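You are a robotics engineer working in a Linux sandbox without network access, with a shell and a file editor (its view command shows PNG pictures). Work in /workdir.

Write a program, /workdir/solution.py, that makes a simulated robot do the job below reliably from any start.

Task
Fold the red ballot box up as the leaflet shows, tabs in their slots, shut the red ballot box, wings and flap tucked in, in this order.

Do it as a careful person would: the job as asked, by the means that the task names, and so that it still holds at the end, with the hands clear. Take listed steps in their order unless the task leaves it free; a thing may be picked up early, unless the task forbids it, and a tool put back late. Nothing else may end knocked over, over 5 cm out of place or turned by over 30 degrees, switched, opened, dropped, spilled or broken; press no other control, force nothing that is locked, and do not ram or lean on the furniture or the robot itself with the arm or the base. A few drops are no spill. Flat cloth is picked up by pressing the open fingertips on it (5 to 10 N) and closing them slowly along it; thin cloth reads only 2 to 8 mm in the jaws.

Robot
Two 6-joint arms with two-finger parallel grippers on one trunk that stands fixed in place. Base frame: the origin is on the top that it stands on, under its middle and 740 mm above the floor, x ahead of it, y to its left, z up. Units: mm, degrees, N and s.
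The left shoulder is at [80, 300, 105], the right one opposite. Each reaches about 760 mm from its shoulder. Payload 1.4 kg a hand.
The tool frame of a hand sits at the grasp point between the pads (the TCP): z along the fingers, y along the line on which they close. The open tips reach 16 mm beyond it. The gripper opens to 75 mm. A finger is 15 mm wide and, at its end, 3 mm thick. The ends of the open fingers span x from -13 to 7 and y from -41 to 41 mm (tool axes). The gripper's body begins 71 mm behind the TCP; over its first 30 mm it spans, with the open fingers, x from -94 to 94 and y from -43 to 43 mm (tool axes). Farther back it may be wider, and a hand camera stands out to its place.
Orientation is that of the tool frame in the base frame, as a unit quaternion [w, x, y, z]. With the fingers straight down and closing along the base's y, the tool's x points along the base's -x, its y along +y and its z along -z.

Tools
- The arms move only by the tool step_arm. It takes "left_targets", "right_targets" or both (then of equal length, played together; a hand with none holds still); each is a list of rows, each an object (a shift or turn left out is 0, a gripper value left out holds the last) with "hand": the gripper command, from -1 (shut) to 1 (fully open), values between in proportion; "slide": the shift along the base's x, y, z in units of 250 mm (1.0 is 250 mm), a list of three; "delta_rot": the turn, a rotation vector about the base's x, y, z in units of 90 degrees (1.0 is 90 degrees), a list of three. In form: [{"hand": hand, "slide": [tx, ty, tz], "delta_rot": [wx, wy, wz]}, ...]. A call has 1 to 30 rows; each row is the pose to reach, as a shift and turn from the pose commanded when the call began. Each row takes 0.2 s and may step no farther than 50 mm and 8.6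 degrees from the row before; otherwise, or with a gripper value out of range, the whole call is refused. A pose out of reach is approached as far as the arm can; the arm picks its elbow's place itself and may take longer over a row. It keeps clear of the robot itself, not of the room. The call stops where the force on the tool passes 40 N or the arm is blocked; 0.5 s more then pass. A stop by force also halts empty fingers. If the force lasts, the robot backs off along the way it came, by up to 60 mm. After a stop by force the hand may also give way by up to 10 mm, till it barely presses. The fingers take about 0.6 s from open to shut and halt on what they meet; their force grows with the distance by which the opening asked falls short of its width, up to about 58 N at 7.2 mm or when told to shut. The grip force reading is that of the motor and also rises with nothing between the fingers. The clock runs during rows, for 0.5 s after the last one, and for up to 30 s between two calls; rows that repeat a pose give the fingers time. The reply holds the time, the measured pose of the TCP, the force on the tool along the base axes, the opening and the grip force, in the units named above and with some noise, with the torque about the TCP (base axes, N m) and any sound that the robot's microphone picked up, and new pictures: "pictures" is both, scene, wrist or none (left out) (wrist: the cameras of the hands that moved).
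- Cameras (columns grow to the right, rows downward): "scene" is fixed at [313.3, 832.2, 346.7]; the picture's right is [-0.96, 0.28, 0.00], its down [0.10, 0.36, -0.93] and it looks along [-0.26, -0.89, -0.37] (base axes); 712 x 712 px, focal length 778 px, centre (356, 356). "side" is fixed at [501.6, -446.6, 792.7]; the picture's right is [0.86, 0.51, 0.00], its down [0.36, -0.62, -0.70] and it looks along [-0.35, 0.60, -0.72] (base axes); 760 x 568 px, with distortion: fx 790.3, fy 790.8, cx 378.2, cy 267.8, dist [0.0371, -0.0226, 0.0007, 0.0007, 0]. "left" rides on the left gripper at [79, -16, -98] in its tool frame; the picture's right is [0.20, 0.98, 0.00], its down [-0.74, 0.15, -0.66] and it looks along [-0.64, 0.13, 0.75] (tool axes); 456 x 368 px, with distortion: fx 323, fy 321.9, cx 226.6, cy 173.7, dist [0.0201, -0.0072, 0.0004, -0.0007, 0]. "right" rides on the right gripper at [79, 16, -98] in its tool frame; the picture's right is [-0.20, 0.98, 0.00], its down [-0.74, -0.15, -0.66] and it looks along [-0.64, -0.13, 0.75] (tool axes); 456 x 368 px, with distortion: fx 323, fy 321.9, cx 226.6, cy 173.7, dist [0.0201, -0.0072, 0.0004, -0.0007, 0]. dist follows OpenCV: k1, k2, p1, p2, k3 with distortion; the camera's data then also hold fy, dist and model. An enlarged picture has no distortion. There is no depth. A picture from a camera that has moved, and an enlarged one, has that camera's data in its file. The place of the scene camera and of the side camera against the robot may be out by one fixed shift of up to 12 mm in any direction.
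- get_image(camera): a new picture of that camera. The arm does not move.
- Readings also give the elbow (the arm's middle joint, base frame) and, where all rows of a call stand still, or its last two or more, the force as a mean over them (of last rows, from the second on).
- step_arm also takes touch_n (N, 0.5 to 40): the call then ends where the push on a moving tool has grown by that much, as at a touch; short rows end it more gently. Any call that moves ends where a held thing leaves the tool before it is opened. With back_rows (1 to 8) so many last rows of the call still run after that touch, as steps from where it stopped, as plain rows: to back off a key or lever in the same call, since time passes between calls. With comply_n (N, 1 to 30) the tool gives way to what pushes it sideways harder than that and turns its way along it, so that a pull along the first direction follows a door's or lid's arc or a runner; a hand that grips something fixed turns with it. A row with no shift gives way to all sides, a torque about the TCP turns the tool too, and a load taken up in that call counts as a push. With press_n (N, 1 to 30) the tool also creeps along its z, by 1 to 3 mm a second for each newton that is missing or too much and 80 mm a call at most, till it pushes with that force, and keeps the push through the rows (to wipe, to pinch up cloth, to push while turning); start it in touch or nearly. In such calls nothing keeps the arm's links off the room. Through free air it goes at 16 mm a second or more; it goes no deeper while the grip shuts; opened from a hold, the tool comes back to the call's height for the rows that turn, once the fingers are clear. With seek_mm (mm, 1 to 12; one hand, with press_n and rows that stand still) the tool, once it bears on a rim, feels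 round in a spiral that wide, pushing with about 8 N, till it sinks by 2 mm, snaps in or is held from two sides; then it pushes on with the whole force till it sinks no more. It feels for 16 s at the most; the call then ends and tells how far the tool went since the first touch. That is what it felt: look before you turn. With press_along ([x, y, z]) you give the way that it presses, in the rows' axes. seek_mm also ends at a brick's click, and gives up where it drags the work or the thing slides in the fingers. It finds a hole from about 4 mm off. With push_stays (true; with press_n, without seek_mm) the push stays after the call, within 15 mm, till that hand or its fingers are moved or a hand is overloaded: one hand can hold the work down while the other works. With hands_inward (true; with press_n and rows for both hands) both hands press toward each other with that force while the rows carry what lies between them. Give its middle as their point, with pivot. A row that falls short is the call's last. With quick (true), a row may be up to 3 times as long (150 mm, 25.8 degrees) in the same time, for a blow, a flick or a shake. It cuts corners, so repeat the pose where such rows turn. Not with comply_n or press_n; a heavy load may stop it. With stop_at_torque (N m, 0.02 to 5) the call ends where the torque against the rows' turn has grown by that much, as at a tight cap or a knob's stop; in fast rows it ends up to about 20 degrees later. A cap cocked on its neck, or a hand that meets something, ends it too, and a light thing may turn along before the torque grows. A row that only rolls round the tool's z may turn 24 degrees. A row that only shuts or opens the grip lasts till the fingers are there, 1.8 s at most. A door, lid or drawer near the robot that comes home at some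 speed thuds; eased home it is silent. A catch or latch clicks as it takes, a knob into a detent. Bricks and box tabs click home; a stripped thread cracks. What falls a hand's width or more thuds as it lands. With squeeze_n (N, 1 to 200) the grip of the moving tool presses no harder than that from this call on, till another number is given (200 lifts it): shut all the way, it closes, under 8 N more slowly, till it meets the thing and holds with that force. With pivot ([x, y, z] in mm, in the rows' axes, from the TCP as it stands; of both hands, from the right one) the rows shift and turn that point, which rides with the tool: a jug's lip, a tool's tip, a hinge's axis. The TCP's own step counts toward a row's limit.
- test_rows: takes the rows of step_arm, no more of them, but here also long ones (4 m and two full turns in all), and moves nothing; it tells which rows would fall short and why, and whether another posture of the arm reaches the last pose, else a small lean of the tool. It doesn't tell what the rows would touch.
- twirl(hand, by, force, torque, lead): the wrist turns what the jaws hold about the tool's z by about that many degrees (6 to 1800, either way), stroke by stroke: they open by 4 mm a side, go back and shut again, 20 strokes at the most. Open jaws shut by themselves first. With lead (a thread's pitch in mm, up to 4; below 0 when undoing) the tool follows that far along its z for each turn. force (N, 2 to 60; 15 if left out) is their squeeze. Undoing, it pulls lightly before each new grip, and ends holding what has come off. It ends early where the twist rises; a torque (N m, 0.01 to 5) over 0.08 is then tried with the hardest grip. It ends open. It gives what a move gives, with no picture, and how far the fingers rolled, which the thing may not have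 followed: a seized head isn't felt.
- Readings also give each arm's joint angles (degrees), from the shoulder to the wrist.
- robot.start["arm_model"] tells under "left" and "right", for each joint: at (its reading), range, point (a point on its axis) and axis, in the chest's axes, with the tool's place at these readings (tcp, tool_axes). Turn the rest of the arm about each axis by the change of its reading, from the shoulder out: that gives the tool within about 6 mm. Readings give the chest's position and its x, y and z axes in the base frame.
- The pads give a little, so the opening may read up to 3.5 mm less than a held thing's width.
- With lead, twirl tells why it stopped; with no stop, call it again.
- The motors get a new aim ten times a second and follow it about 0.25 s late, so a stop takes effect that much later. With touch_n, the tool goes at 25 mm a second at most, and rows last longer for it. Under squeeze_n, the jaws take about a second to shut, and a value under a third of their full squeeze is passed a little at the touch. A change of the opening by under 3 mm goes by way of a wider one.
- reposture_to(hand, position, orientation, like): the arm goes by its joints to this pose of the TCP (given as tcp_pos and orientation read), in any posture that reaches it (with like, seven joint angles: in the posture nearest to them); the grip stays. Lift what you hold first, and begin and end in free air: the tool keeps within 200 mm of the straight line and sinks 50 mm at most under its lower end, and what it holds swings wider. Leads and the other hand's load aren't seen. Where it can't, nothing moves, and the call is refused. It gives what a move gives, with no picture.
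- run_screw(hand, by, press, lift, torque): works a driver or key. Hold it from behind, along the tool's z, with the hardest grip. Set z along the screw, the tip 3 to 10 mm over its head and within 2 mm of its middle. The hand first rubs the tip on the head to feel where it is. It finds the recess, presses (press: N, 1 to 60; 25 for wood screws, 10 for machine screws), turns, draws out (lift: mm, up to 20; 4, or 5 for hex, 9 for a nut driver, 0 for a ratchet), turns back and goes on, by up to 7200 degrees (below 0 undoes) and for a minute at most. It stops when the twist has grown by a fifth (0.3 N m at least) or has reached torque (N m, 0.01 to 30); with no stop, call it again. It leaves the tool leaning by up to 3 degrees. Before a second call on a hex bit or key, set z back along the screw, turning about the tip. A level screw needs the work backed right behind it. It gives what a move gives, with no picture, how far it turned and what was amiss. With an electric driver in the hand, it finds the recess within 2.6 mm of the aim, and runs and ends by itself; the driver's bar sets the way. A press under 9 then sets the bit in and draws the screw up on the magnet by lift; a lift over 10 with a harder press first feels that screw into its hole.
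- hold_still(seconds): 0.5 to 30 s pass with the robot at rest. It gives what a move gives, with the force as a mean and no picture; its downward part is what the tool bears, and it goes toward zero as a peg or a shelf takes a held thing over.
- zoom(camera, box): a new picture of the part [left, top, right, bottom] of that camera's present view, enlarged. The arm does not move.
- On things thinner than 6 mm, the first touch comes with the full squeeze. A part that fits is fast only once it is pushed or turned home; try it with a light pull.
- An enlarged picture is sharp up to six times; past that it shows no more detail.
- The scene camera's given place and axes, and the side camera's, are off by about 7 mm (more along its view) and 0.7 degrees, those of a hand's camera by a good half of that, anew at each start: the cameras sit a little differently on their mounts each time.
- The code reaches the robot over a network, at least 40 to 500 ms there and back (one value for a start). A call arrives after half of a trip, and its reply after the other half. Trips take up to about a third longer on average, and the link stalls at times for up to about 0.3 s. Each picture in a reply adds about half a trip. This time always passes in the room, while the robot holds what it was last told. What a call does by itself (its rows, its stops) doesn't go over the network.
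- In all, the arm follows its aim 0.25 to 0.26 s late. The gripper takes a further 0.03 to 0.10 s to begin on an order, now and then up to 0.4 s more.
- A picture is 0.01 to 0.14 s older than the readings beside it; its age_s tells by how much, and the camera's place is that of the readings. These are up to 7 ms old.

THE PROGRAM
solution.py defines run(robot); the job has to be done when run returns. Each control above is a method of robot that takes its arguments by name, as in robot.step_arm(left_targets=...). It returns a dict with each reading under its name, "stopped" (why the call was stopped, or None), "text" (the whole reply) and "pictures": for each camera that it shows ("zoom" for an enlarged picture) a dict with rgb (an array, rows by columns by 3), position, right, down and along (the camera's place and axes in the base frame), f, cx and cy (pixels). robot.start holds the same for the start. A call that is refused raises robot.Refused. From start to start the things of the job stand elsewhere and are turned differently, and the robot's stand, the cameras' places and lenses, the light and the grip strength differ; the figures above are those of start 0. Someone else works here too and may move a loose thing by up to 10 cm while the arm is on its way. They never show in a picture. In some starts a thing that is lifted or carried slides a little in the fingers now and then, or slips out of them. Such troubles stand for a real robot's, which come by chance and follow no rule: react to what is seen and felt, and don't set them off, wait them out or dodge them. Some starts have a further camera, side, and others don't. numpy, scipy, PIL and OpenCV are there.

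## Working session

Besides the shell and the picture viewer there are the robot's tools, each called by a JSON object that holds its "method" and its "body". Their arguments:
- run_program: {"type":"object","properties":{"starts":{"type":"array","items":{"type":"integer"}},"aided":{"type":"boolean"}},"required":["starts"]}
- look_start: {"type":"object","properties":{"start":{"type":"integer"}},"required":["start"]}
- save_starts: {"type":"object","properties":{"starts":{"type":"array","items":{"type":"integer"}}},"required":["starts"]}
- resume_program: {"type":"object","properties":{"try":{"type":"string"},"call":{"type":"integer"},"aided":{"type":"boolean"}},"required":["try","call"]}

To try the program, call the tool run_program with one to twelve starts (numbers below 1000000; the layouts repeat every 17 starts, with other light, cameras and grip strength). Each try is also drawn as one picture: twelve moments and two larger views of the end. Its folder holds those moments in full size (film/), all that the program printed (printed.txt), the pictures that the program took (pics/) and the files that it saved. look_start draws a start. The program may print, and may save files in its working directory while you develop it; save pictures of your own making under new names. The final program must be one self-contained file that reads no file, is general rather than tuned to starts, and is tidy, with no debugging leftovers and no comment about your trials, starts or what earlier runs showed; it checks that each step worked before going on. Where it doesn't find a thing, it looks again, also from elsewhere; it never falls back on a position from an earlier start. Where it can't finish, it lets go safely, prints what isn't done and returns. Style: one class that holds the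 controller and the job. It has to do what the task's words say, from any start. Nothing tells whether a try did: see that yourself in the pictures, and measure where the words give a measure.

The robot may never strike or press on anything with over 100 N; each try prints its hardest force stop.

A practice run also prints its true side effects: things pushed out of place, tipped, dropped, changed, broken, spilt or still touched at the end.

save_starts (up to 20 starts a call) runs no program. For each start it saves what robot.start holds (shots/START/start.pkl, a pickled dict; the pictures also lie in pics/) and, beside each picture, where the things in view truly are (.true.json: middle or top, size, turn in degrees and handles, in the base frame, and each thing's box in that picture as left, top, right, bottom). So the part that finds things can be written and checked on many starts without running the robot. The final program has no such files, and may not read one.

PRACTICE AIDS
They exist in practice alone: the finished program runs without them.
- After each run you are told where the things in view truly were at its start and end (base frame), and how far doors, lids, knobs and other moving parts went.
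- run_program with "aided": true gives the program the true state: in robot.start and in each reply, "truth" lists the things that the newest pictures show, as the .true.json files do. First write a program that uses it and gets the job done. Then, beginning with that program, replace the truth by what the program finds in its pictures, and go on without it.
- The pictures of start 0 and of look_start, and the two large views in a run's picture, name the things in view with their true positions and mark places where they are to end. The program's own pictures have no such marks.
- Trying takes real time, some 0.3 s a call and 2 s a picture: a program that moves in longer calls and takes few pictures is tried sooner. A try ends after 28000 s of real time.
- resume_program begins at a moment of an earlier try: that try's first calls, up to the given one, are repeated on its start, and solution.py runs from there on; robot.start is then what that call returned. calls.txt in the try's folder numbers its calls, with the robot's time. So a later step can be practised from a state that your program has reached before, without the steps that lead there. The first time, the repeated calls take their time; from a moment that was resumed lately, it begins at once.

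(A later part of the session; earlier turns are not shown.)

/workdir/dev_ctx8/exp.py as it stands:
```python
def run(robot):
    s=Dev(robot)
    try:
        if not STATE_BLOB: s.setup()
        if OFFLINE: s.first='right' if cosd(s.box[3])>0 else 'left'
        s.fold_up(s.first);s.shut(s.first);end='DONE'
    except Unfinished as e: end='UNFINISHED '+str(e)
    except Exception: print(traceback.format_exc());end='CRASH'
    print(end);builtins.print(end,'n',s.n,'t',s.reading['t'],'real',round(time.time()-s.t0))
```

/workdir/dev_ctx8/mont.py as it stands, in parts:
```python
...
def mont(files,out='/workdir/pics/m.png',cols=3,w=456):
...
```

```bash
cd /workdir; cat dev/c_ctl.py | sed -n 1,330p
```

```text
class Unfinished(Exception):
    """A step of the job could not be done."""


class BallotBoxJob:
    """Controller and job: calibrates on the blank, then folds the box step by step."""

    ARM_SPREAD = np.array([20, 12, 6, 0.4, 1.2, 0.2, 0.8, 0.8, 1.0, 3, 2, 4, 4, 4, 4, 0.6, 0.6, 0.6])
    CAMERA_SPREAD = np.array([8, 8, 8, 0.7, 0.7, 0.7])
    VIEWS = ((80, 50), (50, 64), (92, 22))  # a hand camera's heading from straight ahead, and its dip

    def __init__(self, robot):
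        self.robot = robot
        self.reading = robot.start
        self.box = np.zeros(len(STATE))
        self.attempt = 0
        self.edge = np.inf                               # x of the table's far edge
        self.leaflet = np.array([0, 0, 0, np.inf])       # a plane that nothing may pass
        self.error = {h: np.zeros(18) for h in HANDS}    # stand, joint offsets, camera mount
        self.mount, self.eye, self.fixed = {}, {}, {}
        self.holder = self.handle = None                 # the hand that grips the front wall, and its pose there
        self.presser = None                              # the hand that keeps the box down by a side wall
        self.rolling = None                              # the end whose side wall is being rolled
        self.clicks = dict.fromkeys(MARK, 0)             # how many tabs have clicked home at each end
        self.unsure = set()                              # the hands whose commanded pose is not known
        self.sent = {h: self.read_pose(h) for h in HANDS}
        self.first_joints = {h: self.joints(h) for h in HANDS}
        self.grip = {h: 75.0 for h in HANDS}
        self.load = {h: (np.zeros(3), np.zeros(3)) for h in HANDS}    # force, and where on the tool
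        for name, picture in robot.start["pictures"].items():
            view = make_view(picture, name)
            if name in HANDS:
                p, r = chain(name, np.delete(robot.start["arm_model"][name]["at"], 2))[0]
                self.mount[name], self.eye[name] = ((view.given[0] - p) @ r, r.T @ view.given[1]), view
            else:
                self.fixed[name], self.error[name] = view, np.zeros(6)

    # ------------------------------------------------------------ readings

    def call(self, control, **arguments):
        """Uses a control of the robot; keeps the readings and counts the clicks of the tabs."""
        try:
            reply = getattr(self.robot, control)(**arguments)
        except self.robot.Refused as refusal:
            self.lose_track()
            raise Unfinished(f"the robot refused {control} ({refusal})") from refusal
        if "left_tcp_pos" in reply:
            self.reading = reply
        if self.rolling:
            self.clicks[self.rolling] += "".join(re.findall("heard: .*", reply["text"])).count("click")
        return reply

    def lose_track(self):
        """After a stop the commanded poses are known only roughly."""
        self.sent, self.unsure = {h: self.read_pose(h) for h in HANDS}, set(HANDS)

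    @property
    def seated(self):
        """The ends whose tabs are in their slots."""
        return [end for end in MARK if self.clicks[end] >= 2]

    @property
    def cramped(self):
        """Whether the leaflet stands in the space ahead, where the work is done."""
        return self.leaflet[3] < np.inf

    def read_pose(self, hand):
        r = Rotation.from_quat(np.roll(self.reading[hand + "_orientation"], -1)).as_matrix()
        return self.reading[hand + "_tcp_pos"] + TIP * r[:, 2], r

    def joints(self, hand):
        return joints_for(hand, self.read_pose(hand))

    def pose(self, hand):
        """Where the tool truly is, bent by what it pushes with."""
        q = self.joints(hand)
        return true_pose(hand, q, self.error[hand], sag(hand, q) - FLEX * torques(hand, q, *self.load[hand]))

    def opening(self, hand):
        return self.reading[hand + "_gripper_width"]

    def force(self, hand):
        """The force on the tool along the box's axes."""
        return np.array(self.reading.get(hand + "_mean force", self.reading[hand + "_contact_force"])) @ self.box_axes()

    def box_axes(self):
        return turn(z=self.box[3])

    def to_base(self, point):
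        return self.box_axes() @ point + [self.box[0], self.box[1], 0]

    def to_box(self, point):
        return (point - np.array([self.box[0], self.box[1], 0])) @ self.box_axes()

    def tip(self, hand):
        return self.to_box(self.pose(hand)[0])

    def state(self, angles=()):
        """The box's state with some creases at other angles."""
        state = self.box.copy()
        for name, value in dict(angles).items():
            state[STATE[name]] = value
        return state

    def spot(self, panel, point, angles=()):
        """Place and axes of a point of the flat blank, in the box's axes, with some creases at other angles."""
        state = np.r_[np.zeros(6), self.state(angles)[6:]]
        r, p = (part[INDEX[panel]] for part in panel_frames(state))
        return r @ point + p, r

    def angle(self, name):
        return self.box[STATE[name]]

    # ------------------------------------------------------------ motion

    def aim(self, place, r, push=(0, 0, 0), grip=None, at=(0, 0, 0), angles=(), box=None, touch=()):
        """A waypoint in the box's axes: the place for the tool's point `at`, tool axes and the force to push with.

        The box may by then have other crease angles, or stand elsewhere (x, y, z, yaw)."""
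        state = self.state(angles)
        state[:4] = state[:4] if box is None else box
        b = turn(z=state[3])
        return SimpleNamespace(pose=(b @ (place - r @ at) + [*state[:2], 0], b @ r), load=(b @ push, np.array(at)),
                               grip=grip, state=state, touch=touch)

    def moved(self, aim, by, push=0.0, grip=None):
        """An aim shifted along the box's axes, with a share of its push."""
        return SimpleNamespace(pose=(aim.pose[0] + turn(z=aim.state[3]) @ by, aim.pose[1]), state=aim.state,
                               touch=aim.touch, load=(push * aim.load[0], aim.load[1]),
                               grip=aim.grip if grip is None else grip)

    def backed(self, aim, distance):
        """An aim drawn back along the fingers, without its push."""
        return self.moved(aim, -distance * aim.pose[1][:, 2] @ turn(z=aim.state[3]))

    def command(self, hand, aim):
        """The motor angles to ask for, so that the soft arm gets to an aim."""
        q = motor_angles(hand, aim.pose, self.error[hand])
        return q + (GIVE + FLEX) * torques(hand, q, *aim.load)

    def move(self, step=25.0, hold=0, **ways):
        """Takes one or both hands through their waypoints, in step with each other."""
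        ways = {h: w if isinstance(w, list) else [w] for h, w in ways.items()}
        self.drive({h: [(self.command(h, a), a.grip) for a in w] for h, w in ways.items()}, step, hold)
        for hand, way in ways.items():
            self.load[hand] = way[-1].load

    def drive(self, ways, step=25.0, hold=0):
        """Plays lists of (motor angles, opening), straight in joint space between them."""
        rows, now = {h: [] for h in ways}, {h: joints_for(h, self.sent[h]) for h in ways}
        for k in range(max(map(len, ways.values()))):
            goals = {h: (np.clip(w[min(k, len(w) - 1)][0], LOW + 1, HIGH - 1), w[min(k, len(w) - 1)][1])
                     for h, w in ways.items()}
            count = 1
            for hand, (q, _) in goals.items():
                poses = [chain(hand, now[hand] + (q - now[hand]) * t)[0] for t in np.linspace(0, 1, 5)]
                for (p0, r0), (p1, r1) in zip(poses, poses[1:]):
                    count = max(count, int(4 * max(np.linalg.norm(p1 - p0) / step,
                                                   np.linalg.norm(turn_of(r1 @ r0.T)) / 7.5) + 0.999))
            for hand, (q, grip) in goals.items():
                self.grip[hand] = self.grip[hand] if grip is None else grip
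                rows[hand] += [(now[hand] + (q - now[hand]) * (i + 1) / count, self.grip[hand]) for i in range(count)]
                now[hand] = q
        rows = {h: r + r[-1:] * hold for h, r in rows.items()}
        for first in range(0, max(map(len, rows.values())), 30):
            targets = {}
            for hand, all_rows in rows.items():
                (p0, r0), part = self.sent[hand], [(chain(hand, q)[0], grip) for q, grip in all_rows[first:first + 30]]
                targets[hand + "_targets"] = [
                    {"slide": ((p - TIP * r[:, 2] - p0 + TIP * r0[:, 2]) / 250).tolist(),
                     "delta_rot": (turn_of(r @ r0.T) / 90).tolist(), "hand": float(np.clip(grip / 37.5 - 1, -1, 1))}
                    for (p, r), grip in part]
                self.sent[hand] = part[-1][0]
            reply = self.call("step_arm", **targets)
            if reply["stopped"] or "out of reach" in reply["text"]:
                rest = {h: [(joints_for(h, self.sent[h]), None)] for h in HANDS}
                self.lose_track()
                slid = re.search(r"row (\d+) \((\w+) hand\): the held thing left", reply["text"])
                if slid and slid[2] != self.holder:
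                    self.drive({h: way for h, way in rest.items() if h not in rows} or rest, step, 1)
                    return self.drive({h: r[first + int(slid[1]) - 1:] for h, r in rows.items()}, step)
                raise Unfinished(reply["stopped"] or "a pose was out of reach")

    def shapes(self, hand, q, opening, asked=None):
        """An arm as it truly stands, and as the robot's own guard takes it to stand."""
        return (arm_shape(hand, q, opening, self.error[hand]),
                arm_shape(hand, q if asked is None else asked, opening, np.zeros(12)))

    def shape(self, hand):
        return [np.vstack(parts) for parts in self.shapes(hand, self.joints(hand), self.opening(hand))]

    def sweep(self, hand, way):
        """The shape of an arm all along a way."""
        along = [self.shapes(hand, motor_angles(hand, a.pose, self.error[hand]), a.grip or 0, self.command(hand, a))
                 for a in way[::-2]]
        return [np.vstack(sum(parts, ())) for parts in zip(*along)]

    def off_leaflet(self, points):
        return self.leaflet[3] - points @ self.leaflet[:3]

    def rooms(self, hand, q, opening, frames, other, touch=None, asked=None):
        """How far an arm keeps from its own root, the stand, the other arm, the table, the card and its own axis.

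        At work the fingers need less room, and none from the panels that they are to touch."""
        shapes = self.shapes(hand, q, opening, asked)
        own = [(gap(tool, root) + 3, gap(np.vstack([middle, tool]), STAND_BALLS) + 3,
                gap(np.vstack([root, middle, tool]), rest)) for (root, middle, tool), rest in zip(shapes, other)]
        outer = np.vstack(shapes[0][:0:-1])
        size, slack = outer[:, 3], np.zeros(len(outer))
        if touch is not None:
            slack[:2 * len(FINGER_SKIN)] = np.tile(np.minimum(2.2 + FINGER_SKIN[:, 2] / 36, 1), 2)
        table = np.where(outer[:, 0] > self.edge, np.hypot(outer[:, 0] - self.edge, outer[:, 2].clip(0)), outer[:, 2])
        table = np.minimum(table + 35 * slack, self.off_leaflet(outer[:, :3]))
        card = np.minimum(card_distance(frames, outer[:, :3], [n for n in NAMES if n not in (touch or ())]) + 8 * slack,
                          card_distance(frames, outer[:, :3], touch or ()) + 35 * slack)
        return np.array([*np.min(own, 0), (table - size).min(), (card - size).min(), wrist_reach(q) - 35])

    def room(self, hand, way, other, floor=-np.inf):
        """The least room along a way; the count ends once it is under the floor."""
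        least = np.inf
        for aim in way[-1:] + way[:-1]:
            q, asked = motor_angles(hand, aim.pose, self.error[hand]), self.command(hand, aim)
            least = min(least, 3 * joint_room(q), 3 * joint_room(asked) + 6)
            if least > floor:
                frames = panel_frames(aim.state)
                least = min(least, *self.rooms(hand, q, aim.grip or 0, frames, other, aim.touch, asked))
            if least <= floor:
                break
        return least

    def roomiest(self, hand, ways, other=None, enough=25):
        """The first of some ways that has room enough, or else the one with the most room."""
        other, best, most = self.shape(OTHER[hand]) if other is None else other, None, 3 - 3 * min(self.attempt, 2)
        for way in ways:
            room = self.room(hand, way, other, most)
            if room > most:
                best, most = way, room
            if most >= enough:
                break
        if best is None:
            raise Unfinished(f"the {hand} hand has no room to work")
        return best

    def give_way(self, hand, way):
        """Sends an idle hand home if it is near a way of the other one."""
        if gap(self.shape(hand)[0], self.sweep(OTHER[hand], way)[0]) < 70:
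            self.travel(hand, HOME)

    def follow(self, hand, way, within=2.0, tries=4, offset=np.zeros(3), free=(1, 1, 1)):
        """Goes through aims, making up along the free axes for what the soft arm lacks; gives the last correction."""
        way = way if isinstance(way, list) else [way]
        for k, aim in enumerate(way + way[-1:] * tries):
            self.move(hold=1, **{hand: self.moved(aim, offset, 1)})
            lack = (aim.pose[0] - self.pose(hand)[0]) @ turn(z=aim.state[3]) * free
            self.trace(hand, aim, lack, offset)
            if k >= len(way) - 1 and (np.linalg.norm(lack) < within or np.linalg.norm(self.force(hand)) > 31):
                break
            offset = np.clip(offset + 0.8 * np.clip(lack, -12, 12), -25, 25)
        return offset

    def travel(self, hand, goal, grip=None, margin=20, hold=0):
        """Takes a hand through free air to an aim or to motor angles."""
        if isinstance(goal, SimpleNamespace):
            goal, grip = motor_angles(hand, goal.pose, self.error[hand]), goal.grip
        start, grip = joints_for(hand, self.sent[hand]), self.grip[hand] if grip is None else grip
        goal, frames, other = np.clip(goal, LOW + 1, HIGH - 1), panel_frames(self.box), self.shape(OTHER[hand])
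        opening = min(grip, self.grip[hand])
        ends = [(q, self.rooms(hand, q, opening, frames, other)) for q in (start, goal)]

        def is_free(q):
            need = np.min([room - 3 + 0.15 * np.linalg.norm((q - end) * SWEEP) for end, room in ends], 0)
            return (self.rooms(hand, q, opening, frames, other) > np.minimum(need, margin)).all()

        way = free_way(start, goal, is_free)
        if way is None:
            raise Unfinished(f"there is no free way for the {hand} hand")
        self.load[hand] = np.zeros((2, 3))
        way = [start] * (2 if opening < self.grip[hand] - 10 else 0) + [q for q in way for _ in range(2)]
        self.drive({hand: [(q, opening) for q in way[:-1]] + [(goal, grip)] * (3 if grip > opening else 1)}, 45, hold)
        if hand in self.unsure:
            self.take_over(hand, self.sent[hand])

    def take_over(self, hand, pose):
        """Sets the commanded pose, which the robot does not tell, to a known one near the hand."""
        p, r = self.sent[hand] = pose
        self.call("reposture_to", hand=hand, position=(p - TIP * r[:, 2]).tolist(),
                  orientation=np.roll(Rotation.from_matrix(r).as_quat(), 1).tolist())
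        self.unsure.discard(hand)

    # ------------------------------------------------------------ looking

    def camera_pose(self, view, error=None):
        """Where the camera of a view truly was."""
        error = self.error[view.camera] if error is None else error
        if view.camera not in HANDS:
            return view.given[0] + error[:3], view.given[1] @ turn(*error[3:])
        p, r = true_pose(view.camera, view.joints[view.camera], error, view.bent)
        place, look = self.mount[view.camera]
        return p + r @ (place + error[12:15]), r @ look @ turn(*error[15:])

    def note_robot(self, view):
        """Stores with a view how the robot stood."""
        view.joints = {h: self.joints(h) for h in HANDS}
        view.openings = {h: self.opening(h) for h in HANDS}
        if view.camera in HANDS:
            hand, (place, look) = view.camera, self.mount[view.camera]
            r = view.given[1] @ look.T
            q = view.joints[hand] = joints_for(hand, (view.given[0] - r @ place, r))
            view.bent = sag(hand, q) - FLEX * torques(hand, q, *self.load[hand])
        self.mask_robot(view, self.error)
        return view

    def mask_robot(self, view, errors):
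        """Stores with a view the parts of the robot that may hide the card."""
        view.rods, view.hands = list(STAND), []
        for hand, q in view.joints.items():
            own, margin = hand == view.camera, 7 if errors[hand].any() else 18
            view.hands.append((true_pose(hand, q, errors[hand], view.bent if own else None), view.openings[hand],
                               5 if own else margin))
            view.rods += [(a, b, size + margin - 3)
                          for a, b, size in arm_rods(hand, q, errors[hand])[:9 if own else 12]]

    def picture(self, camera):
        return self.note_robot(make_view(self.call("get_image", camera=camera)["pictures"][camera], camera))

    def watch_ways(self, hand, heading, dip):
        """Aims at which the hand's camera overlooks the box, those nearest to a direction first."""
        place, look = self.mount[hand]
        camera = axes(look @ (0, -sind(6), cosd(6)), look[:, 1])
```

```bash
cd /workdir; cat dev/c_ctl.py | sed -n 330,622p; cat dev/devkit.py dev/exp.py mk lg
```

```text
        camera = axes(look @ (0, -sind(6), cosd(6)), look[:, 1])
        wanted, *others = (self.box_axes().T @ turn(z=-SIGN[hand] * h) @ (cosd(d), 0, -sind(d))
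                           for h, d in [(heading, dip), *product(range(0, 360, 20), (26, 38, 50, 62, 74))])
        for along in [wanted] + sorted(others, key=lambda a: -a @ wanted):
            for far, roll in product((370, 310, 430), sorted(range(-150, 181, 30), key=abs)):
                r = turn(*(SIGN[hand] * roll * along)) @ axes(along, np.array([0, 0, 1.0])) @ camera.T
                yield [self.aim((0, 15, 40) - far * along, r, grip=75, at=place)]

    def watch(self, hand, viewpoint):
        """Takes a free hand to where its camera overlooks the box."""
        other = [balls + (0, 0, 0, 35) for balls in self.shape(OTHER[hand])]
        aim = self.roomiest(hand, self.watch_ways(hand, *viewpoint), other, 30)[0]
        if np.linalg.norm((self.command(hand, aim) - self.joints(hand)) * SWEEP) > 70:
            self.travel(hand, aim, hold=2)

    def overlook(self, viewpoint):
        """Views from the fixed cameras, and from the free hands once they are out of the way."""
        free = [hand for hand in HANDS if hand not in (self.holder, self.presser)]
        for hand in sorted(free, key=lambda h: self.tip(h)[2]):
            with suppress(Unfinished):
                self.watch(hand, viewpoint)
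        return [self.picture(camera) for camera in (*free, *self.fixed)]

    def spread(self, creases):
        """How far each part of the box's state may be from what is expected; the named creases may be anywhere."""
        shift = 4 if self.presser else 10 if self.holder else 30
        spread = {**dict.fromkeys(NAMES[1:], 3), "x": shift, "y": shift, "yaw": shift / 2,
                  "front": 0 if self.holder else 10, "back": 8, "lid": 8, "back ear+": 6, "back ear-": 6,
                  **dict.fromkeys(creases, ANYWHERE)}
        for end in self.seated:
            spread.update(dict.fromkeys(side_panels(end), 0), front=min(2, spread["front"]), back=4)
        return np.array([spread.get(name, 0) for name in STATE], float)

    def rating(self, views, state, spread):
        """How much red the box covers in a state, less what else it covers and how unlikely the state is."""
        if state[STATE["back"]] + state[STATE["lid"]] > 183:
            return -np.inf
        frames = panel_frames(state)
        return (sum(view.votes[covered(view, view.pose, frames)].sum() for view in views)
                - 60 * np.log1p(((state - self.box) / spread.clip(1e-3)) ** 2).sum())

    def settle(self, views, state, spread):
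        """Shifts the box and turns its large panels for as long as the rating rises."""
        steps = np.diag([1, 1] + [0.5] * (len(STATE) - 2))
        names = ("x", "y", "yaw", "front", "back", "lid", "flap", "back ear+", "back ear-")
        moves = [steps[STATE[name]] for name in names if spread[STATE[name]] > 3 or name == "yaw"]
        moves.append(steps[STATE["back"]] - steps[STATE["lid"]])
        best = self.rating(views, state, spread)
        for size, move, side in product((24, 12, 12, 6, 6, 3, 3), moves, (1, -1)):
            while (value := self.rating(views, state + side * size * move, spread)) > best:
                state, best = state + side * size * move, value
        return state

    def scan(self, views, state, spread):
        """Tries all angles of the creases that may be anywhere; the edges tell where the red alone does not."""
        def by_red(option):
            return self.rating(views, option, spread)

        def by_edges(option):
            frames = panel_frames(option)
            return sum(edge_rating(view, view.pose, frames, RIM[borne], RIM[~borne]) for view in views)

        for crease in NAMES[1:]:
            if spread[STATE[crease]] < ANYWHERE or crease.startswith(("top", "inner")):
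                continue
            borne = np.isin(RIM[:, 0], [INDEX[name] for name in borne_by(crease)])
            options = sorted(crease_options(state, crease, spread), key=by_red)[-32:]
            state = max([state] + options, key=lambda o: by_red(o) + 60 * (o is state) + by_edges(o))
        return state

    def fit_box(self, views, start, spread):
        """Fits the box's state to the edges in views; each camera may be off by a little."""
        n, free = len(STATE), spread == ANYWHERE
        slack = np.ravel([np.repeat((2.5, 0.6) if view.camera in HANDS else (1.0, 0.05), 3) for view in views])

        def model(x):
            frames = panel_frames(x[:n])
            return [((v.pose[0] + e[:3], v.pose[1] @ turn(*e[3:])), frames)
                    for v, e in zip(views, x[n:].reshape(-1, 6))]

        fit = fit_edges(views, model, np.r_[start, 0 * slack], np.r_[np.where(free, start, self.box), 0 * slack],
                        np.r_[np.where(free, 6, spread), slack], (10, 6, 3, 3), 0.08)
        sought, agreed = (np.bincount(np.concatenate(panels), minlength=len(NAMES)) for panels in zip(
            *((m.sought, m.panel[agree]) for m, agree in zip(fit.matches, fit.agree))))
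        fit.x = fit.x[:n]
        fit.agreement, fit.least = agreed.sum() / max(100, sought.sum()), ((agreed + 5) / (sought + 5)).min()
        fit.rating = (self.rating(views, fit.x - np.eye(n)[STATE["lid"]], spread)
                      + EDGE_WORTH * (agreed - 0.35 * sought).sum())
        return fit

    def see_box(self, views, creases):
        """The best fit to some views; if the named creases do not explain them, the box or another crease has moved."""
        for view in views:
            view.pose = self.camera_pose(view)
            view.votes = red_votes(view, view.pose, self.to_base((0, 0, 30)))
        best = None
        for loose, moved in ((creases, False), (creases, True), (NAMES[1:], False)):
            spread = self.spread(loose)
            state = self.settle(views, self.box if moved else self.scan(views, self.box, spread), spread)
            fit = self.fit_box(views, self.scan(views, state, spread), spread)
            state = self.scan(views, fit.x, spread)
            if state is not fit.x:
                fit = max(fit, self.fit_box(views, state, spread), key=lambda f: f.rating)
            if best is None or fit.rating > best.rating + 600:
                best = fit
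            if best.agreement > 0.8 and best.least > 0.3:
                break
        return best

    def look(self, creases=()):
        """Finds how the box stands and is folded, after a step that has moved some creases, the first one above all."""
        views = []
        for end in self.seated:
            self.expect(zip(side_panels(end), ROLLED))
        for viewpoint in self.VIEWS[::-1 if "lid" in creases[:1] else 1]:
            views = [view for view in views if view.camera in HANDS] + self.overlook(viewpoint)
            fit = self.see_box(views, creases)
            sure = fit.doubt[:2].max() < 2.8 and all(fit.doubt[STATE[c]] < 2.2 for c in creases[:1])
            if sure and fit.agreement > 0.75:
                break
        if fit.agreement < 0.55:
            raise Unfinished("the box is not to be made out")
        self.box = fit.x

    # ------------------------------------------------------------ calibration

    def find_blank(self):
        """Finds the flat blank with the fixed cameras; failing that, with the hands' cameras too."""
        for viewpoint in (None, *self.VIEWS):
            views = self.overlook(viewpoint) if viewpoint else [self.picture(camera) for camera in self.fixed]
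            score, (x, y, yaw) = search_blank(views, [self.camera_pose(v) for v in views])
            self.box[[0, 1, 3]] = (x, y, yaw) if score > 0.4 else (200, 0, 90)
            if score > 0.4:
                return
        raise Unfinished("the blank is nowhere to be seen")

    def lies_still(self):
        """Whether the fixed cameras still show the blank where it was."""
        views, frames = [self.picture(camera) for camera in self.fixed], panel_frames(self.box)
        matches = [match_edges(view, self.camera_pose(view), frames, 3) for view in views]
        return sum((abs(m.offset) < 1.5).sum() for m in matches) > 0.7 * sum(len(m.sought) for m in matches)

    def survey_aims(self, hand):
        """Varied postures from which the hand's camera sees much of the blank."""
        s, frames, random = SIGN[hand], panel_frames(self.box), np.random.default_rng(0)
        view = self.eye[hand]
        place, look = self.mount[hand]
        options = []
        for _ in range(1500):
            tip = self.to_base([random.uniform(-130, 130), random.uniform(-120, 100), random.uniform(50, 150)])
            r = (turn(z=np.degrees(np.arctan2(tip[1] - 300 * s, tip[0] - 60))) @ turn(y=random.uniform(-45, 15))
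                 @ turn(x=random.uniform(-45, 45)) @ turn(z=random.uniform(-100, 100)) @ DOWN)
            q = joints_for(hand, (tip, r))
            if joint_room(q) < 10 or s * tip[1] < -70 or not self.is_roomy(hand, q):
                continue
            view.rods, view.hands = STAND, [((tip, r), 0, 5)]
            pixels = silhouette(view, (tip + r @ place, r @ look), frames, RIM[::3]).pixels
            if len(pixels) > 30:
                options.append((np.sqrt(len(pixels)) * np.linalg.det(np.cov(pixels.T)) ** 0.25, q))
            if len(options) >= 90:
                break
        options = [q for _, q in sorted(options, key=lambda o: -o[0])[:45]]
        chosen = options[:1]
        while len(chosen) < min(8, len(options)):
            chosen.append(max(options, key=lambda q: min(np.linalg.norm((q - c) * [2, 2, 2, 1.5, 1.5, 0.6])
                                                         for c in chosen)))
        return chosen[:1] + sorted(chosen[1:], key=lambda q: q[5])

    def is_roomy(self, hand, q):
        """Whether the uncalibrated hand stays over the blank, well above it and away from the robot."""
        root, middle, tool = arm_shape(hand, q, 0, self.error[hand])
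        depth = self.to_box(tool[:, :3])[:, 1]
        return ((tool[:, 2] - tool[:, 3]).min() > 40 and gap(tool, root) > 25 and depth.max() < 230
                and depth.min() > -260 and gap(np.vstack([middle, tool]), STAND_BALLS) > 40)

    def calibrate(self):
        """Finds the errors of arms and cameras, and the blank's place, from pictures of the flat blank."""
        for hand in HANDS:
            self.take_over(hand, (self.sent[hand][0] + [-20, 0, 10], self.sent[hand][1]))
        for _ in range(4):
            self.error = {name: 0 * error for name, error in self.error.items()}
            self.find_blank()
            views, apexes = [self.picture(camera) for camera in self.fixed], []
            self.adjust(views, [], (14, 9, 5, 3))
            usable = all(self.survey(hand, views, apexes) for hand in HANDS)
            if usable and np.median(self.adjust(views, apexes, (5, 3, 3))) > 0.7:
                return
        raise Unfinished("the arms could not be calibrated on the blank")

    def survey(self, hand, views, apexes):
        """Gathers a hand's views of the blank and of its own fingertips; tells whether they can be used."""
        for q in self.survey_aims(hand):
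            with suppress(Unfinished):
                self.travel(hand, q, 0, 30, hold=2)
                self.add_view(views, self.picture(hand))
        enough = sum(view.camera == hand for view in views) > 3
        if enough:
            with suppress(Unfinished):
                apexes.extend(self.see_fingertips(hand, views))
        self.travel(hand, HOME, 0)
        return enough and self.lies_still()

    def misread(self, hand, error):
        """How far an arm's errors put the tool from its first reading, which is good to a few millimetres."""
        q = self.first_joints[hand]
        return (true_pose(hand, q, error)[0] - chain(hand, q)[0][0]) / 2

    def add_view(self, views, view):
        """Brings a hand's view into the calibration of its arm."""
        hand, pose, frames = view.camera, self.camera_pose(view), panel_frames(self.box)
        du, dv = np.degrees(picture_shift(view, pose, frames, 36 if self.error[hand].any() else 54) / view.focal)

        def moved(x):
            return pose[0] + x[:3], pose[1] @ turn(*x[3:])

        def follow(x):
            p, r = moved(x)
            tool = r @ (self.mount[hand][1] @ turn(*self.error[hand][15:])).T
            k = HANDS.index(hand)
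            view.hands[k] = ((p - tool @ (self.mount[hand][0] + self.error[hand][12:15]), tool), *view.hands[k][1:])

        fit = fit_edges([view], lambda x: [(moved(x), frames)], [0, 0, 0, dv, -du, 0], np.zeros(6),
                        np.array([10, 10, 10, 4, 4, 4.0]), (16, 12, 8, 5, 3, 3), before=follow)
        if fit.share[0] < 0.6:
            return
        views.append(view)
        view.match = match_edges(view, moved(fit.x), frames, 2)
        own = [v for v in views if v.camera == hand]

        def errors(x):
            return np.concatenate([edge_errors(v, self.camera_pose(v, x), frames, v.match) / 3 for v in own]
                                  + [x / self.ARM_SPREAD, self.misread(hand, x)])

        x = self.error[hand].copy()
        for _ in range(3):
            base = errors(x)
            x -= np.linalg.lstsq(np.column_stack([(errors(x + d) - base) / 0.02 for d in 0.02 * np.eye(18)]), base,
                                 rcond=None)[0]
        self.error[hand] = x

    def see_fingertips(self, hand, views):
        """Pixels of the fingertips, open and shut, seen against the plain floor of the blank."""
        end = np.sign(self.to_box(SHOULDER[hand])[0])
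        ways = ([self.aim((10 * end, y, 42), turn(z=roll) @ axes((0, -lean, -1), (0, -1, 0)), grip=75)]
                for roll in (0, 180, 30, -30, 150, -150, 60, -60, 120, -120, 90, -90)
                for lean, y in product((0.45, 0.25), (0, -20)))
        aim, found = self.roomiest(hand, ways, enough=32)[0], []
        for grip, sides in ((75, (1, -1)), (0, (0,))):
            aim.grip = grip
            self.travel(hand, aim, hold=5)
            view = self.picture(hand)
            views.append(view)
            p, r = self.pose(hand)
            for side in sides:
                point = np.array([5.7, side * (self.opening(hand) / 2 + 1.1), -0.5])
                guess, behind = project(view, self.camera_pose(view), p + np.array([point, point - [0, 0, 8]]) @ r.T)
                apex = finger_apex(view, guess, unit(guess - behind))
                if apex is not None:
                    found.append((view, point, apex))
        return found

    def adjust(self, views, apexes, reaches):
        """One fit of the blank's place and all errors to all views; gives the share of the outline found in each."""
        names = sorted({v.camera for v in views})
        spreads = [self.ARM_SPREAD if c in HANDS else self.CAMERA_SPREAD for c in names]
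        cuts = np.cumsum([3] + [len(s) for s in spreads])

        def errors_of(x):
            return {**self.error, **dict(zip(names, np.split(x, cuts)[1:]))}

        def model(x):
            state, errors = np.zeros(len(STATE)), errors_of(x)
            state[[0, 1, 3]] = x[:3]
            frames = panel_frames(state)
            return [(self.camera_pose(v, errors[v.camera]), frames) for v in views]

        def tool_errors(x):
            out = [np.zeros(0)] + [self.misread(hand, errors_of(x)[hand]) for hand in HANDS if hand in names]
            for view, point, pixel in apexes:
                error, (place, look) = errors_of(x)[view.camera], self.mount[view.camera]
                out.append((project(view, (place + error[12:15], look @ turn(*error[15:])), point) - pixel) / 0.5)
            return np.concatenate(out)

        def mask(x):
            for view in views:
                self.mask_robot(view, errors_of(x))

        x = np.concatenate([self.box[[0, 1, 3]]] + [self.error[c] for c in names])
        fit = fit_edges(views, model, x, np.r_[x[:3], np.zeros(len(x) - 3)], np.concatenate([[50, 50, 20]] + spreads),
                        reaches, extra=tool_errors, before=mask)
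        self.box[[0, 1, 3]], self.error = fit.x[:3], errors_of(fit.x)
        return fit.share


import pickle, base64, zlib, time, traceback
from PIL import Image
np.set_printoptions(precision=1, suppress=True, linewidth=200)
TN={'front wall':'front','back wall':'back','lid':'lid','tuck flap':'flap'}
for w,e in (('right','+'),('left','-')):
    TN.update({w+' front ear':'front ear'+e,w+' back ear':'back ear'+e,w+' outer wall':'outer'+e,w+' wall top':'top'+e,w+' inner wall':'inner'+e,w+' lid wing':'wing'+e})
def short(n): return {'front':'F','back':'B','lid':'L','flap':'P'}.get(n) or (''.join(w[0] for w in n.split())+n[-1])
def ints(v): return '['+','.join(f'{x:.0f}' for x in v)+']'
OFFLINE=False
NOSIDE=2
import builtins
def print(*a,**k):
    if OFFLINE: builtins.print(*a,**k)
    else:
        with open('log.txt','a') as f: builtins.print(*a,file=f)
class Dev(BallotBoxJob):
    def __init__(s,robot):
        s.n=0;s.truth={};s.t0=time.time();s.fresh=set();s.seen=set()
        if STATE_BLOB:
            s.__dict__.update(pickle.loads(zlib.decompress(base64.b64decode(STATE_BLOB))));s.robot=robot;s.t0=time.time();s.__dict__.setdefault('rolling',None);s.__dict__.setdefault('leaflet',np.array([0,0,0,np.inf]));s.clicks=s.clicks if isinstance(s.__dict__.get('clicks'),dict) else {e:2*(e in s.__dict__.get('seated',())) for e in MARK};s.__dict__.setdefault('edge',np.inf);s.__dict__.setdefault('holder',None);s.__dict__.setdefault('presser',None);s.__dict__.setdefault('unsure',set(HANDS))
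        else:
            super().__init__(robot)
            if NOSIDE and not OFFLINE and int(robot.start['pictures']['scene']['rgb'].sum())%NOSIDE==0: s.fixed.pop('side');s.error.pop('side')
        s.note(robot.start)
    def note(s,r):
        if r.get('truth'): s.fresh=set()
        for x in r.get('truth') or []:
            if x['name'].startswith('red ballot box'): s.truth[TN.get(x['name'][15:],x['name'][15:])]=x;s.fresh.add(TN.get(x['name'][15:],''));s.seen.add(TN.get(x['name'][15:],''))
    def call(s,control,**a):
        s.n+=1;r=super().call(control,**a);s.note(r)
        extra=[l for l in r['text'].split('\n') if not l.startswith(('chest','taken','t:','left_','right_')) and 'times;' not in l and 'joints allow' not in l and 'stops so far' not in l]
        if extra: print('TEXT',s.n,extra)
        return r
    def drive(s,ways,*a,**k):
        for h,w in ways.items():
            for q,g in w:
                if joint_room(q)<1: print('LIMIT',s.n+1,h,ints(q));break
        return super().drive(ways,*a,**k)
    def true_state(s):
        t=s.truth;x=s.box.copy()
        for n in NAMES[1:]:
            if n in t: x[STATE[n]]=t[n]['now']
        x[:2]=t['']['centre'][:2];x[3]=t['']['yaw']
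        if 'outer+' in s.fresh and 'outer-' in s.fresh:
            u=np.array(t['outer+']['pivot'])-t['outer-']['pivot'];x[3]=np.degrees(np.arctan2(u[1],u[0]))
        return x
    def gauge(s):
        "offset between my frame and the truth"
        t=s.true_state();s.dyaw=s.box[3]-t[3];s.dpos=s.box[:3]-turn(z=s.dyaw)@t[:3]
    def cheat(s):
        t=s.true_state();t[:3]=turn(z=s.dyaw)@t[:3]+s.dpos;t[3]+=s.dyaw;s.box=t
    def show(s,tag,hands=HANDS):
        t=s.true_state() if s.truth else s.box
        a=' '.join(f"{short(n)}={t[STATE[n]]:.0f}"+('' if n in s.fresh else '?') for n in NAMES[1:] if abs(t[STATE[n]])>1.5 and not(n[:4]=='wing' and 85<t[STATE[n]]<93 and tag[0]==' ') and not(n=='front' and 88<t[STATE[n]]<92) and not(n[-1] in '+-' and n[:4]!='wing' and t[STATE['top'+n[-1]]]>79 and t[STATE['inner'+n[-1]]]>93 and tag!='seat'))
        b=s.truth.get('',{})
        print(f"{tag}#{s.n}",' '.join(f"{h[0].upper()}{ints(s.tip(h))}f{ints(s.force(h))}g{s.opening(h):.0f}" for h in hands),ints(b.get('centre',s.box[:2])),f"{t[3]:.0f}/{b.get('tilt',0)}",a if a!=getattr(s,'last_a',0) else '');s.last_a=a
    def keep(s,name,view,state=None,overlay=True):
        im=view.rgb.copy()
        if overlay:
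            for u in silhouette(view,s.camera_pose(view),panel_frames(s.box if state is None else state)).pixels: cv2.circle(im,tuple(np.round(u).astype(int).tolist()),1,(0,255,255),-1)
        Image.fromarray(im).save(f'v{s.n:03d}_{name}_{view.camera}.jpg',quality=88)
    def snap(s,name,*cams,overlay=False):
        for c in cams or s.fixed: s.keep(name,s.picture(c),overlay=overlay)
    def check(s,name):
        d={k:v for k,v in s.__dict__.items() if k not in('robot','views','fit')};d['reading']={k:v for k,v in s.reading.items() if k!='pictures'}
        for k in('eye','fixed'): d[k]={c:SimpleNamespace(**{a:b for a,b in v.__dict__.items() if a not in('rgb','excess','red')}) for c,v in d[k].items()}
        pickle.dump(d,open(f'ck_{name}.pkl','wb'))
    def roomiest(s,hand,ways,other=None,*a,**k):
        t=time.time();w=super().roomiest(hand,ways,other,*a,**k);o=s.shape(OTHER[hand]) if other is None else other
        R=np.array([[3*joint_room(q),*s.rooms(hand,q,a.grip or 0,panel_frames(a.state),o,a.touch,s.command(hand,a))] for a in w for q in [motor_angles(hand,a.pose,s.error[hand])]])
        r=turn(z=-w[-1].state[3])@w[-1].pose[1]
        if R.min()<18: print(' plan',hand,ints(R.min(0)),'z',ints(100*r[:,2]),'x',ints(100*r[:,0]),'q',ints(s.command(hand,w[-1])),f'{time.time()-t:.1f}s')
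        return w
    def picture(s,cam):
        v=super().picture(cam);v.n=s.n;return v
    def see_box(s,views,creases):
        s.views=views;s.fit=super().see_box(views,creases);s.nsee+=1;return s.fit
    def look(s,creases=()):
        if OFFLINE: s.overlook(s.VIEWS[-1 if 'lid' in creases[:1] else 0]);return
        s.seen=set();before=s.box.copy();s.nsee=0;t0=time.time()
        try: super().look(creases)
        finally:
            if s.nsee:
                f=s.fit;true=None;err=''
                if s.truth:
                    t=s.box.copy();s.box=f.x.copy();s.cheat();true=s.box;s.box=t;e=f.x-true;e[3]=(e[3]+180)%360-180
                    for end in '+-': e[STATE['top'+end]]+=e[STATE['inner'+end]];e[STATE['inner'+end]]=0
                    err=' '.join(f'{short(n) if n in NAMES else n}{e[i]:+.0f}' for n,i in STATE.items() if abs(e[i])>(1.5 if n=='yaw' else 3))
                    s.fresh=s.seen;s.show('look',[h for h in(s.holder,s.presser) if h])
                else: print(f'look#{s.n}',' '.join(f'{short(n) if n in NAMES else n}={f.x[i]:.0f}' for n,i in STATE.items() if abs(f.x[i])>3))
                print(f' see x{s.nsee} ag{f.agreement:.2f} least{f.least:.2f} {time.time()-t0:.0f}s',('ERR '+err) if err else '')
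                pickle.dump(dict(views=[SimpleNamespace(**{a:b for a,b in v.__dict__.items() if a not in('rgb','excess','red','votes')}) for v in s.views],true=true,found=f.x,fresh=s.seen,before=before,creases=creases,holder=s.holder,presser=s.presser,tilt=s.truth.get('',{}).get('tilt',0),error=s.error,mount=s.mount,seated=set(s.seated)),open(f'look_{s.n:03d}.pkl','wb'))
    def attain(s,lack,creases,done,step,tries=3):
        def st():
            s.check(f'{s.n:03d}');print('STEP',lack,creases,'t',s.reading['t'],'real',round(time.time()-s.t0));step()
        super().attain(lack,creases,done,st,tries)
    def follow(s,hand,*a,**k):
        o=super().follow(hand,*a,**k)
        return o
    verbose=1
    def trace(s,hand,aim,lack,offset):
        if s.verbose and not OFFLINE:
            if s.verbose>1: s.snap('t',s.cam)
            s.show(f' lack{ints(lack)}off{ints(offset)}',[hand])
    cam='side'
    def audit(s,hand,aims,tag=''):
        "clearances of aims: joints, root, mast, other arm, table, card"
        other=s.shape(OTHER[hand]);fr=panel_frames(s.box);g=s.grip[hand]
        for a in aims:
            g=g if a.grip is None else a.grip
            q=motor_angles(hand,a.pose,s.error[hand]);print(tag,ints(s.command(hand,a)),ints(s.rooms(hand,q,g,fr,other)))
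    def close(s,name,cam,point,mm=30):
        "zoomed picture round a point given in box axes"
        if cam in HANDS:
            p,r=s.pose(cam);place,look=s.mount[cam];e=s.error[cam];pose=(p+r@(place+e[12:15]),r@look@turn(*e[15:]));v=s.eye[cam]
        else: v=s.fixed[cam];pose=s.camera_pose(v)
        w=s.to_base(np.asarray(point,float));u=project(v,pose,w);h=v.size/v.size[0]*mm*v.focal[0]/np.linalg.norm(w-pose[0]);u=np.clip(u,h,v.size-h)
        r=s.call('zoom',camera=cam,box=[int(x) for x in(*(u-h),*(u+h))])
        im=(255*(r['pictures']['zoom']['rgb']/255.)**.6).astype(np.uint8);Image.fromarray(im).save(f'v{s.n:03d}_{name}_{cam}.jpg',quality=88)
    def point(s,hand,at):
        p,r=s.pose(hand);return s.to_box(p+r@at)
    def lies_still(s):
        r=super().lies_still();print('still',r,s.n,s.truth.get('',{}).get('centre'));return r
    def find_blank(s):
        super().find_blank();print('found',s.box[:4],s.truth.get('',{}).get('centre'),list(s.fixed))
    def adjust(s,views,apexes,reaches):
        r=super().adjust(views,apexes,reaches);print('share',np.round(r,2).tolist(),'apexes',len(apexes));return r
    def setup(s):
        s.calibrate();print(s.box[:4],{k:v for k,v in s.error.items()})
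        if s.truth: s.gauge();print('gauge',s.dpos,s.dyaw)
        s.first=s.survey_place();s.check('cal')
def run(robot):
    s=Dev(robot)
    try:
        if not STATE_BLOB: s.setup()
        if OFFLINE: s.first=s.survey_place()
        s.fold_up(s.first);s.shut(s.first);end='DONE'
    except Unfinished as e: end='UNFINISHED '+str(e)
    except Exception: print(traceback.format_exc());end='CRASH'
    print(end);builtins.print(end,'n',s.n,'t',s.reading['t'],'real',round(time.time()-s.t0))
#!/usr/bin/env python3
"mk [checkpoint.pkl]: dev build of solution.py from dev/*.py + dev/exp.py"
import sys,base64,zlib,pickle,glob
import numpy
blob='None'
if len(sys.argv)>1:
    f=sorted(glob.glob(f'/workdir/runs/{sys.argv[1]}*/ck_{sys.argv[2]}.pkl'))[-1];b=open(f,'rb').read();blob=repr(base64.b64encode(zlib.compress(b)).decode());print(f,'call',pickle.loads(b)['n'])
src=''.join(open(f'/workdir/dev/{n}.py').read() for n in('a_geo','b_vis','c_ctl','d_job','devkit','exp'))
open('/workdir/solution.py','w').write(src+'\nSTATE_BLOB='+blob+'\n');compile(src,'solution.py','exec')
#!/bin/bash
# lg run start from to : log lines between call numbers
grep -v "^TEXT [0-9]* \['stops so far[^']*'\]$" runs/$1_start$2/log.txt | awk -v a=$3 -v b=${4:-9999} '{ if (match($0,/#[0-9]+/)) n=substr($0,RSTART+1,RLENGTH-1)+0; if (n>=a && n<=b) print }' | cut -c1-${5:-170}
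```

```bash
cd /workdir; ls runs/077_start106/pics | grep png | tr '\n' ' '; cat v; ls runs | grep -E "start(4|21|38|55)$"
```

```text
000_left.png 000_right.png 000_scene.png 000_side.png 003_scene.png 004_side.png 005_scene.png 006_side.png 009_left.png 011_left.png 014_left.png 017_left.png 019_left.png 022_left.png 024_left.png 027_left.png 030_left.png 032_left.png 035_scene.png 036_side.png 038_right.png 041_right.png 043_right.png 046_right.png 048_right.png 051_right.png 053_right.png 056_right.png 058_right.png 061_right.png 063_scene.png 064_side.png 081_left.png 082_right.png 083_scene.png 084_side.png 103_left.png 104_right.png 105_scene.png 106_side.png 123_left.png 124_right.png 125_scene.png 126_side.png 144_left.png 145_right.png 146_scene.png 147_side.png 176_left.png 177_right.png 178_scene.png 179_side.png 191_left.png 192_scene.png 193_side.png 236_left.png 237_right.png 238_scene.png 239_side.png 249_left.png 250_scene.png 251_side.png 272_left.png 273_right.png 274_scene.png 275_side.png 286_left.png 287_scene.png 288_side.png 311_left.png 312_right.png 313_scene.png 314_side.png #!/usr/bin/env python3
"v COLS WIDTH [regex] [rundir-glob]: montage of the newest run's saved views"
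import sys,glob,re,os
sys.path.insert(0,'/workdir/dev')
from mont import mont
d=sorted(glob.glob('/workdir/runs/'+(sys.argv[4] if len(sys.argv)>4 else '*')))[-1]
f=[x for x in sorted(glob.glob(d+'/v*.png')+glob.glob(d+'/v*.jpg')) if re.search(sys.argv[3] if len(sys.argv)>3 else '.',os.path.basename(x))]
if os.path.exists('/workdir/pics/m.png'): os.remove('/workdir/pics/m.png')
print(d,len(f));mont(f,cols=int(sys.argv[1]),w=int(sys.argv[2]))
063_start4
064_start21
065_start21
066_start21
067_start21
068_start21
069_start21
070_start21
071_start21
072_start21
073_start21
```

```bash
cd /workdir; cat dev/mont.py; python3 - <<'E'
import sys
sys.path.insert(0,'dev')
from mont import mont
d='runs/077_start106/pics/'
f=[d+n+'.png' for n in '176_left 177_right 178_scene 179_side 191_left 192_scene 193_side 236_left 237_right 238_scene 239_side 249_left'.split()]
mont(f,cols=4,w=420)
E
```

```text
import sys
from PIL import Image, ImageDraw
import os
def mont(files,out='/workdir/pics/m.png',cols=3,w=456):
    ims=[Image.open(f).convert('RGB') for f in files]
    ims=[im.resize((w,int(im.height*w/im.width)),Image.LANCZOS) for im in ims]
    rows=[ims[i:i+cols] for i in range(0,len(ims),cols)]
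    H=sum(max(i.height for i in r) for r in rows)
    W=Image.new('RGB',(w*min(cols,len(ims)),H));y=0;k=0
    d=ImageDraw.Draw(W)
    for r in rows:
        for j,im in enumerate(r):
            W.paste(im,(j*w,y));d.text((j*w+3,y+3),os.path.basename(files[k])[:-4],fill=(255,255,0));k+=1
        y+=max(i.height for i in r)
    W.save(out)
if __name__=='__main__':
    mont(sys.argv[3:],cols=int(sys.argv[1]),w=int(sys.argv[2]))
```

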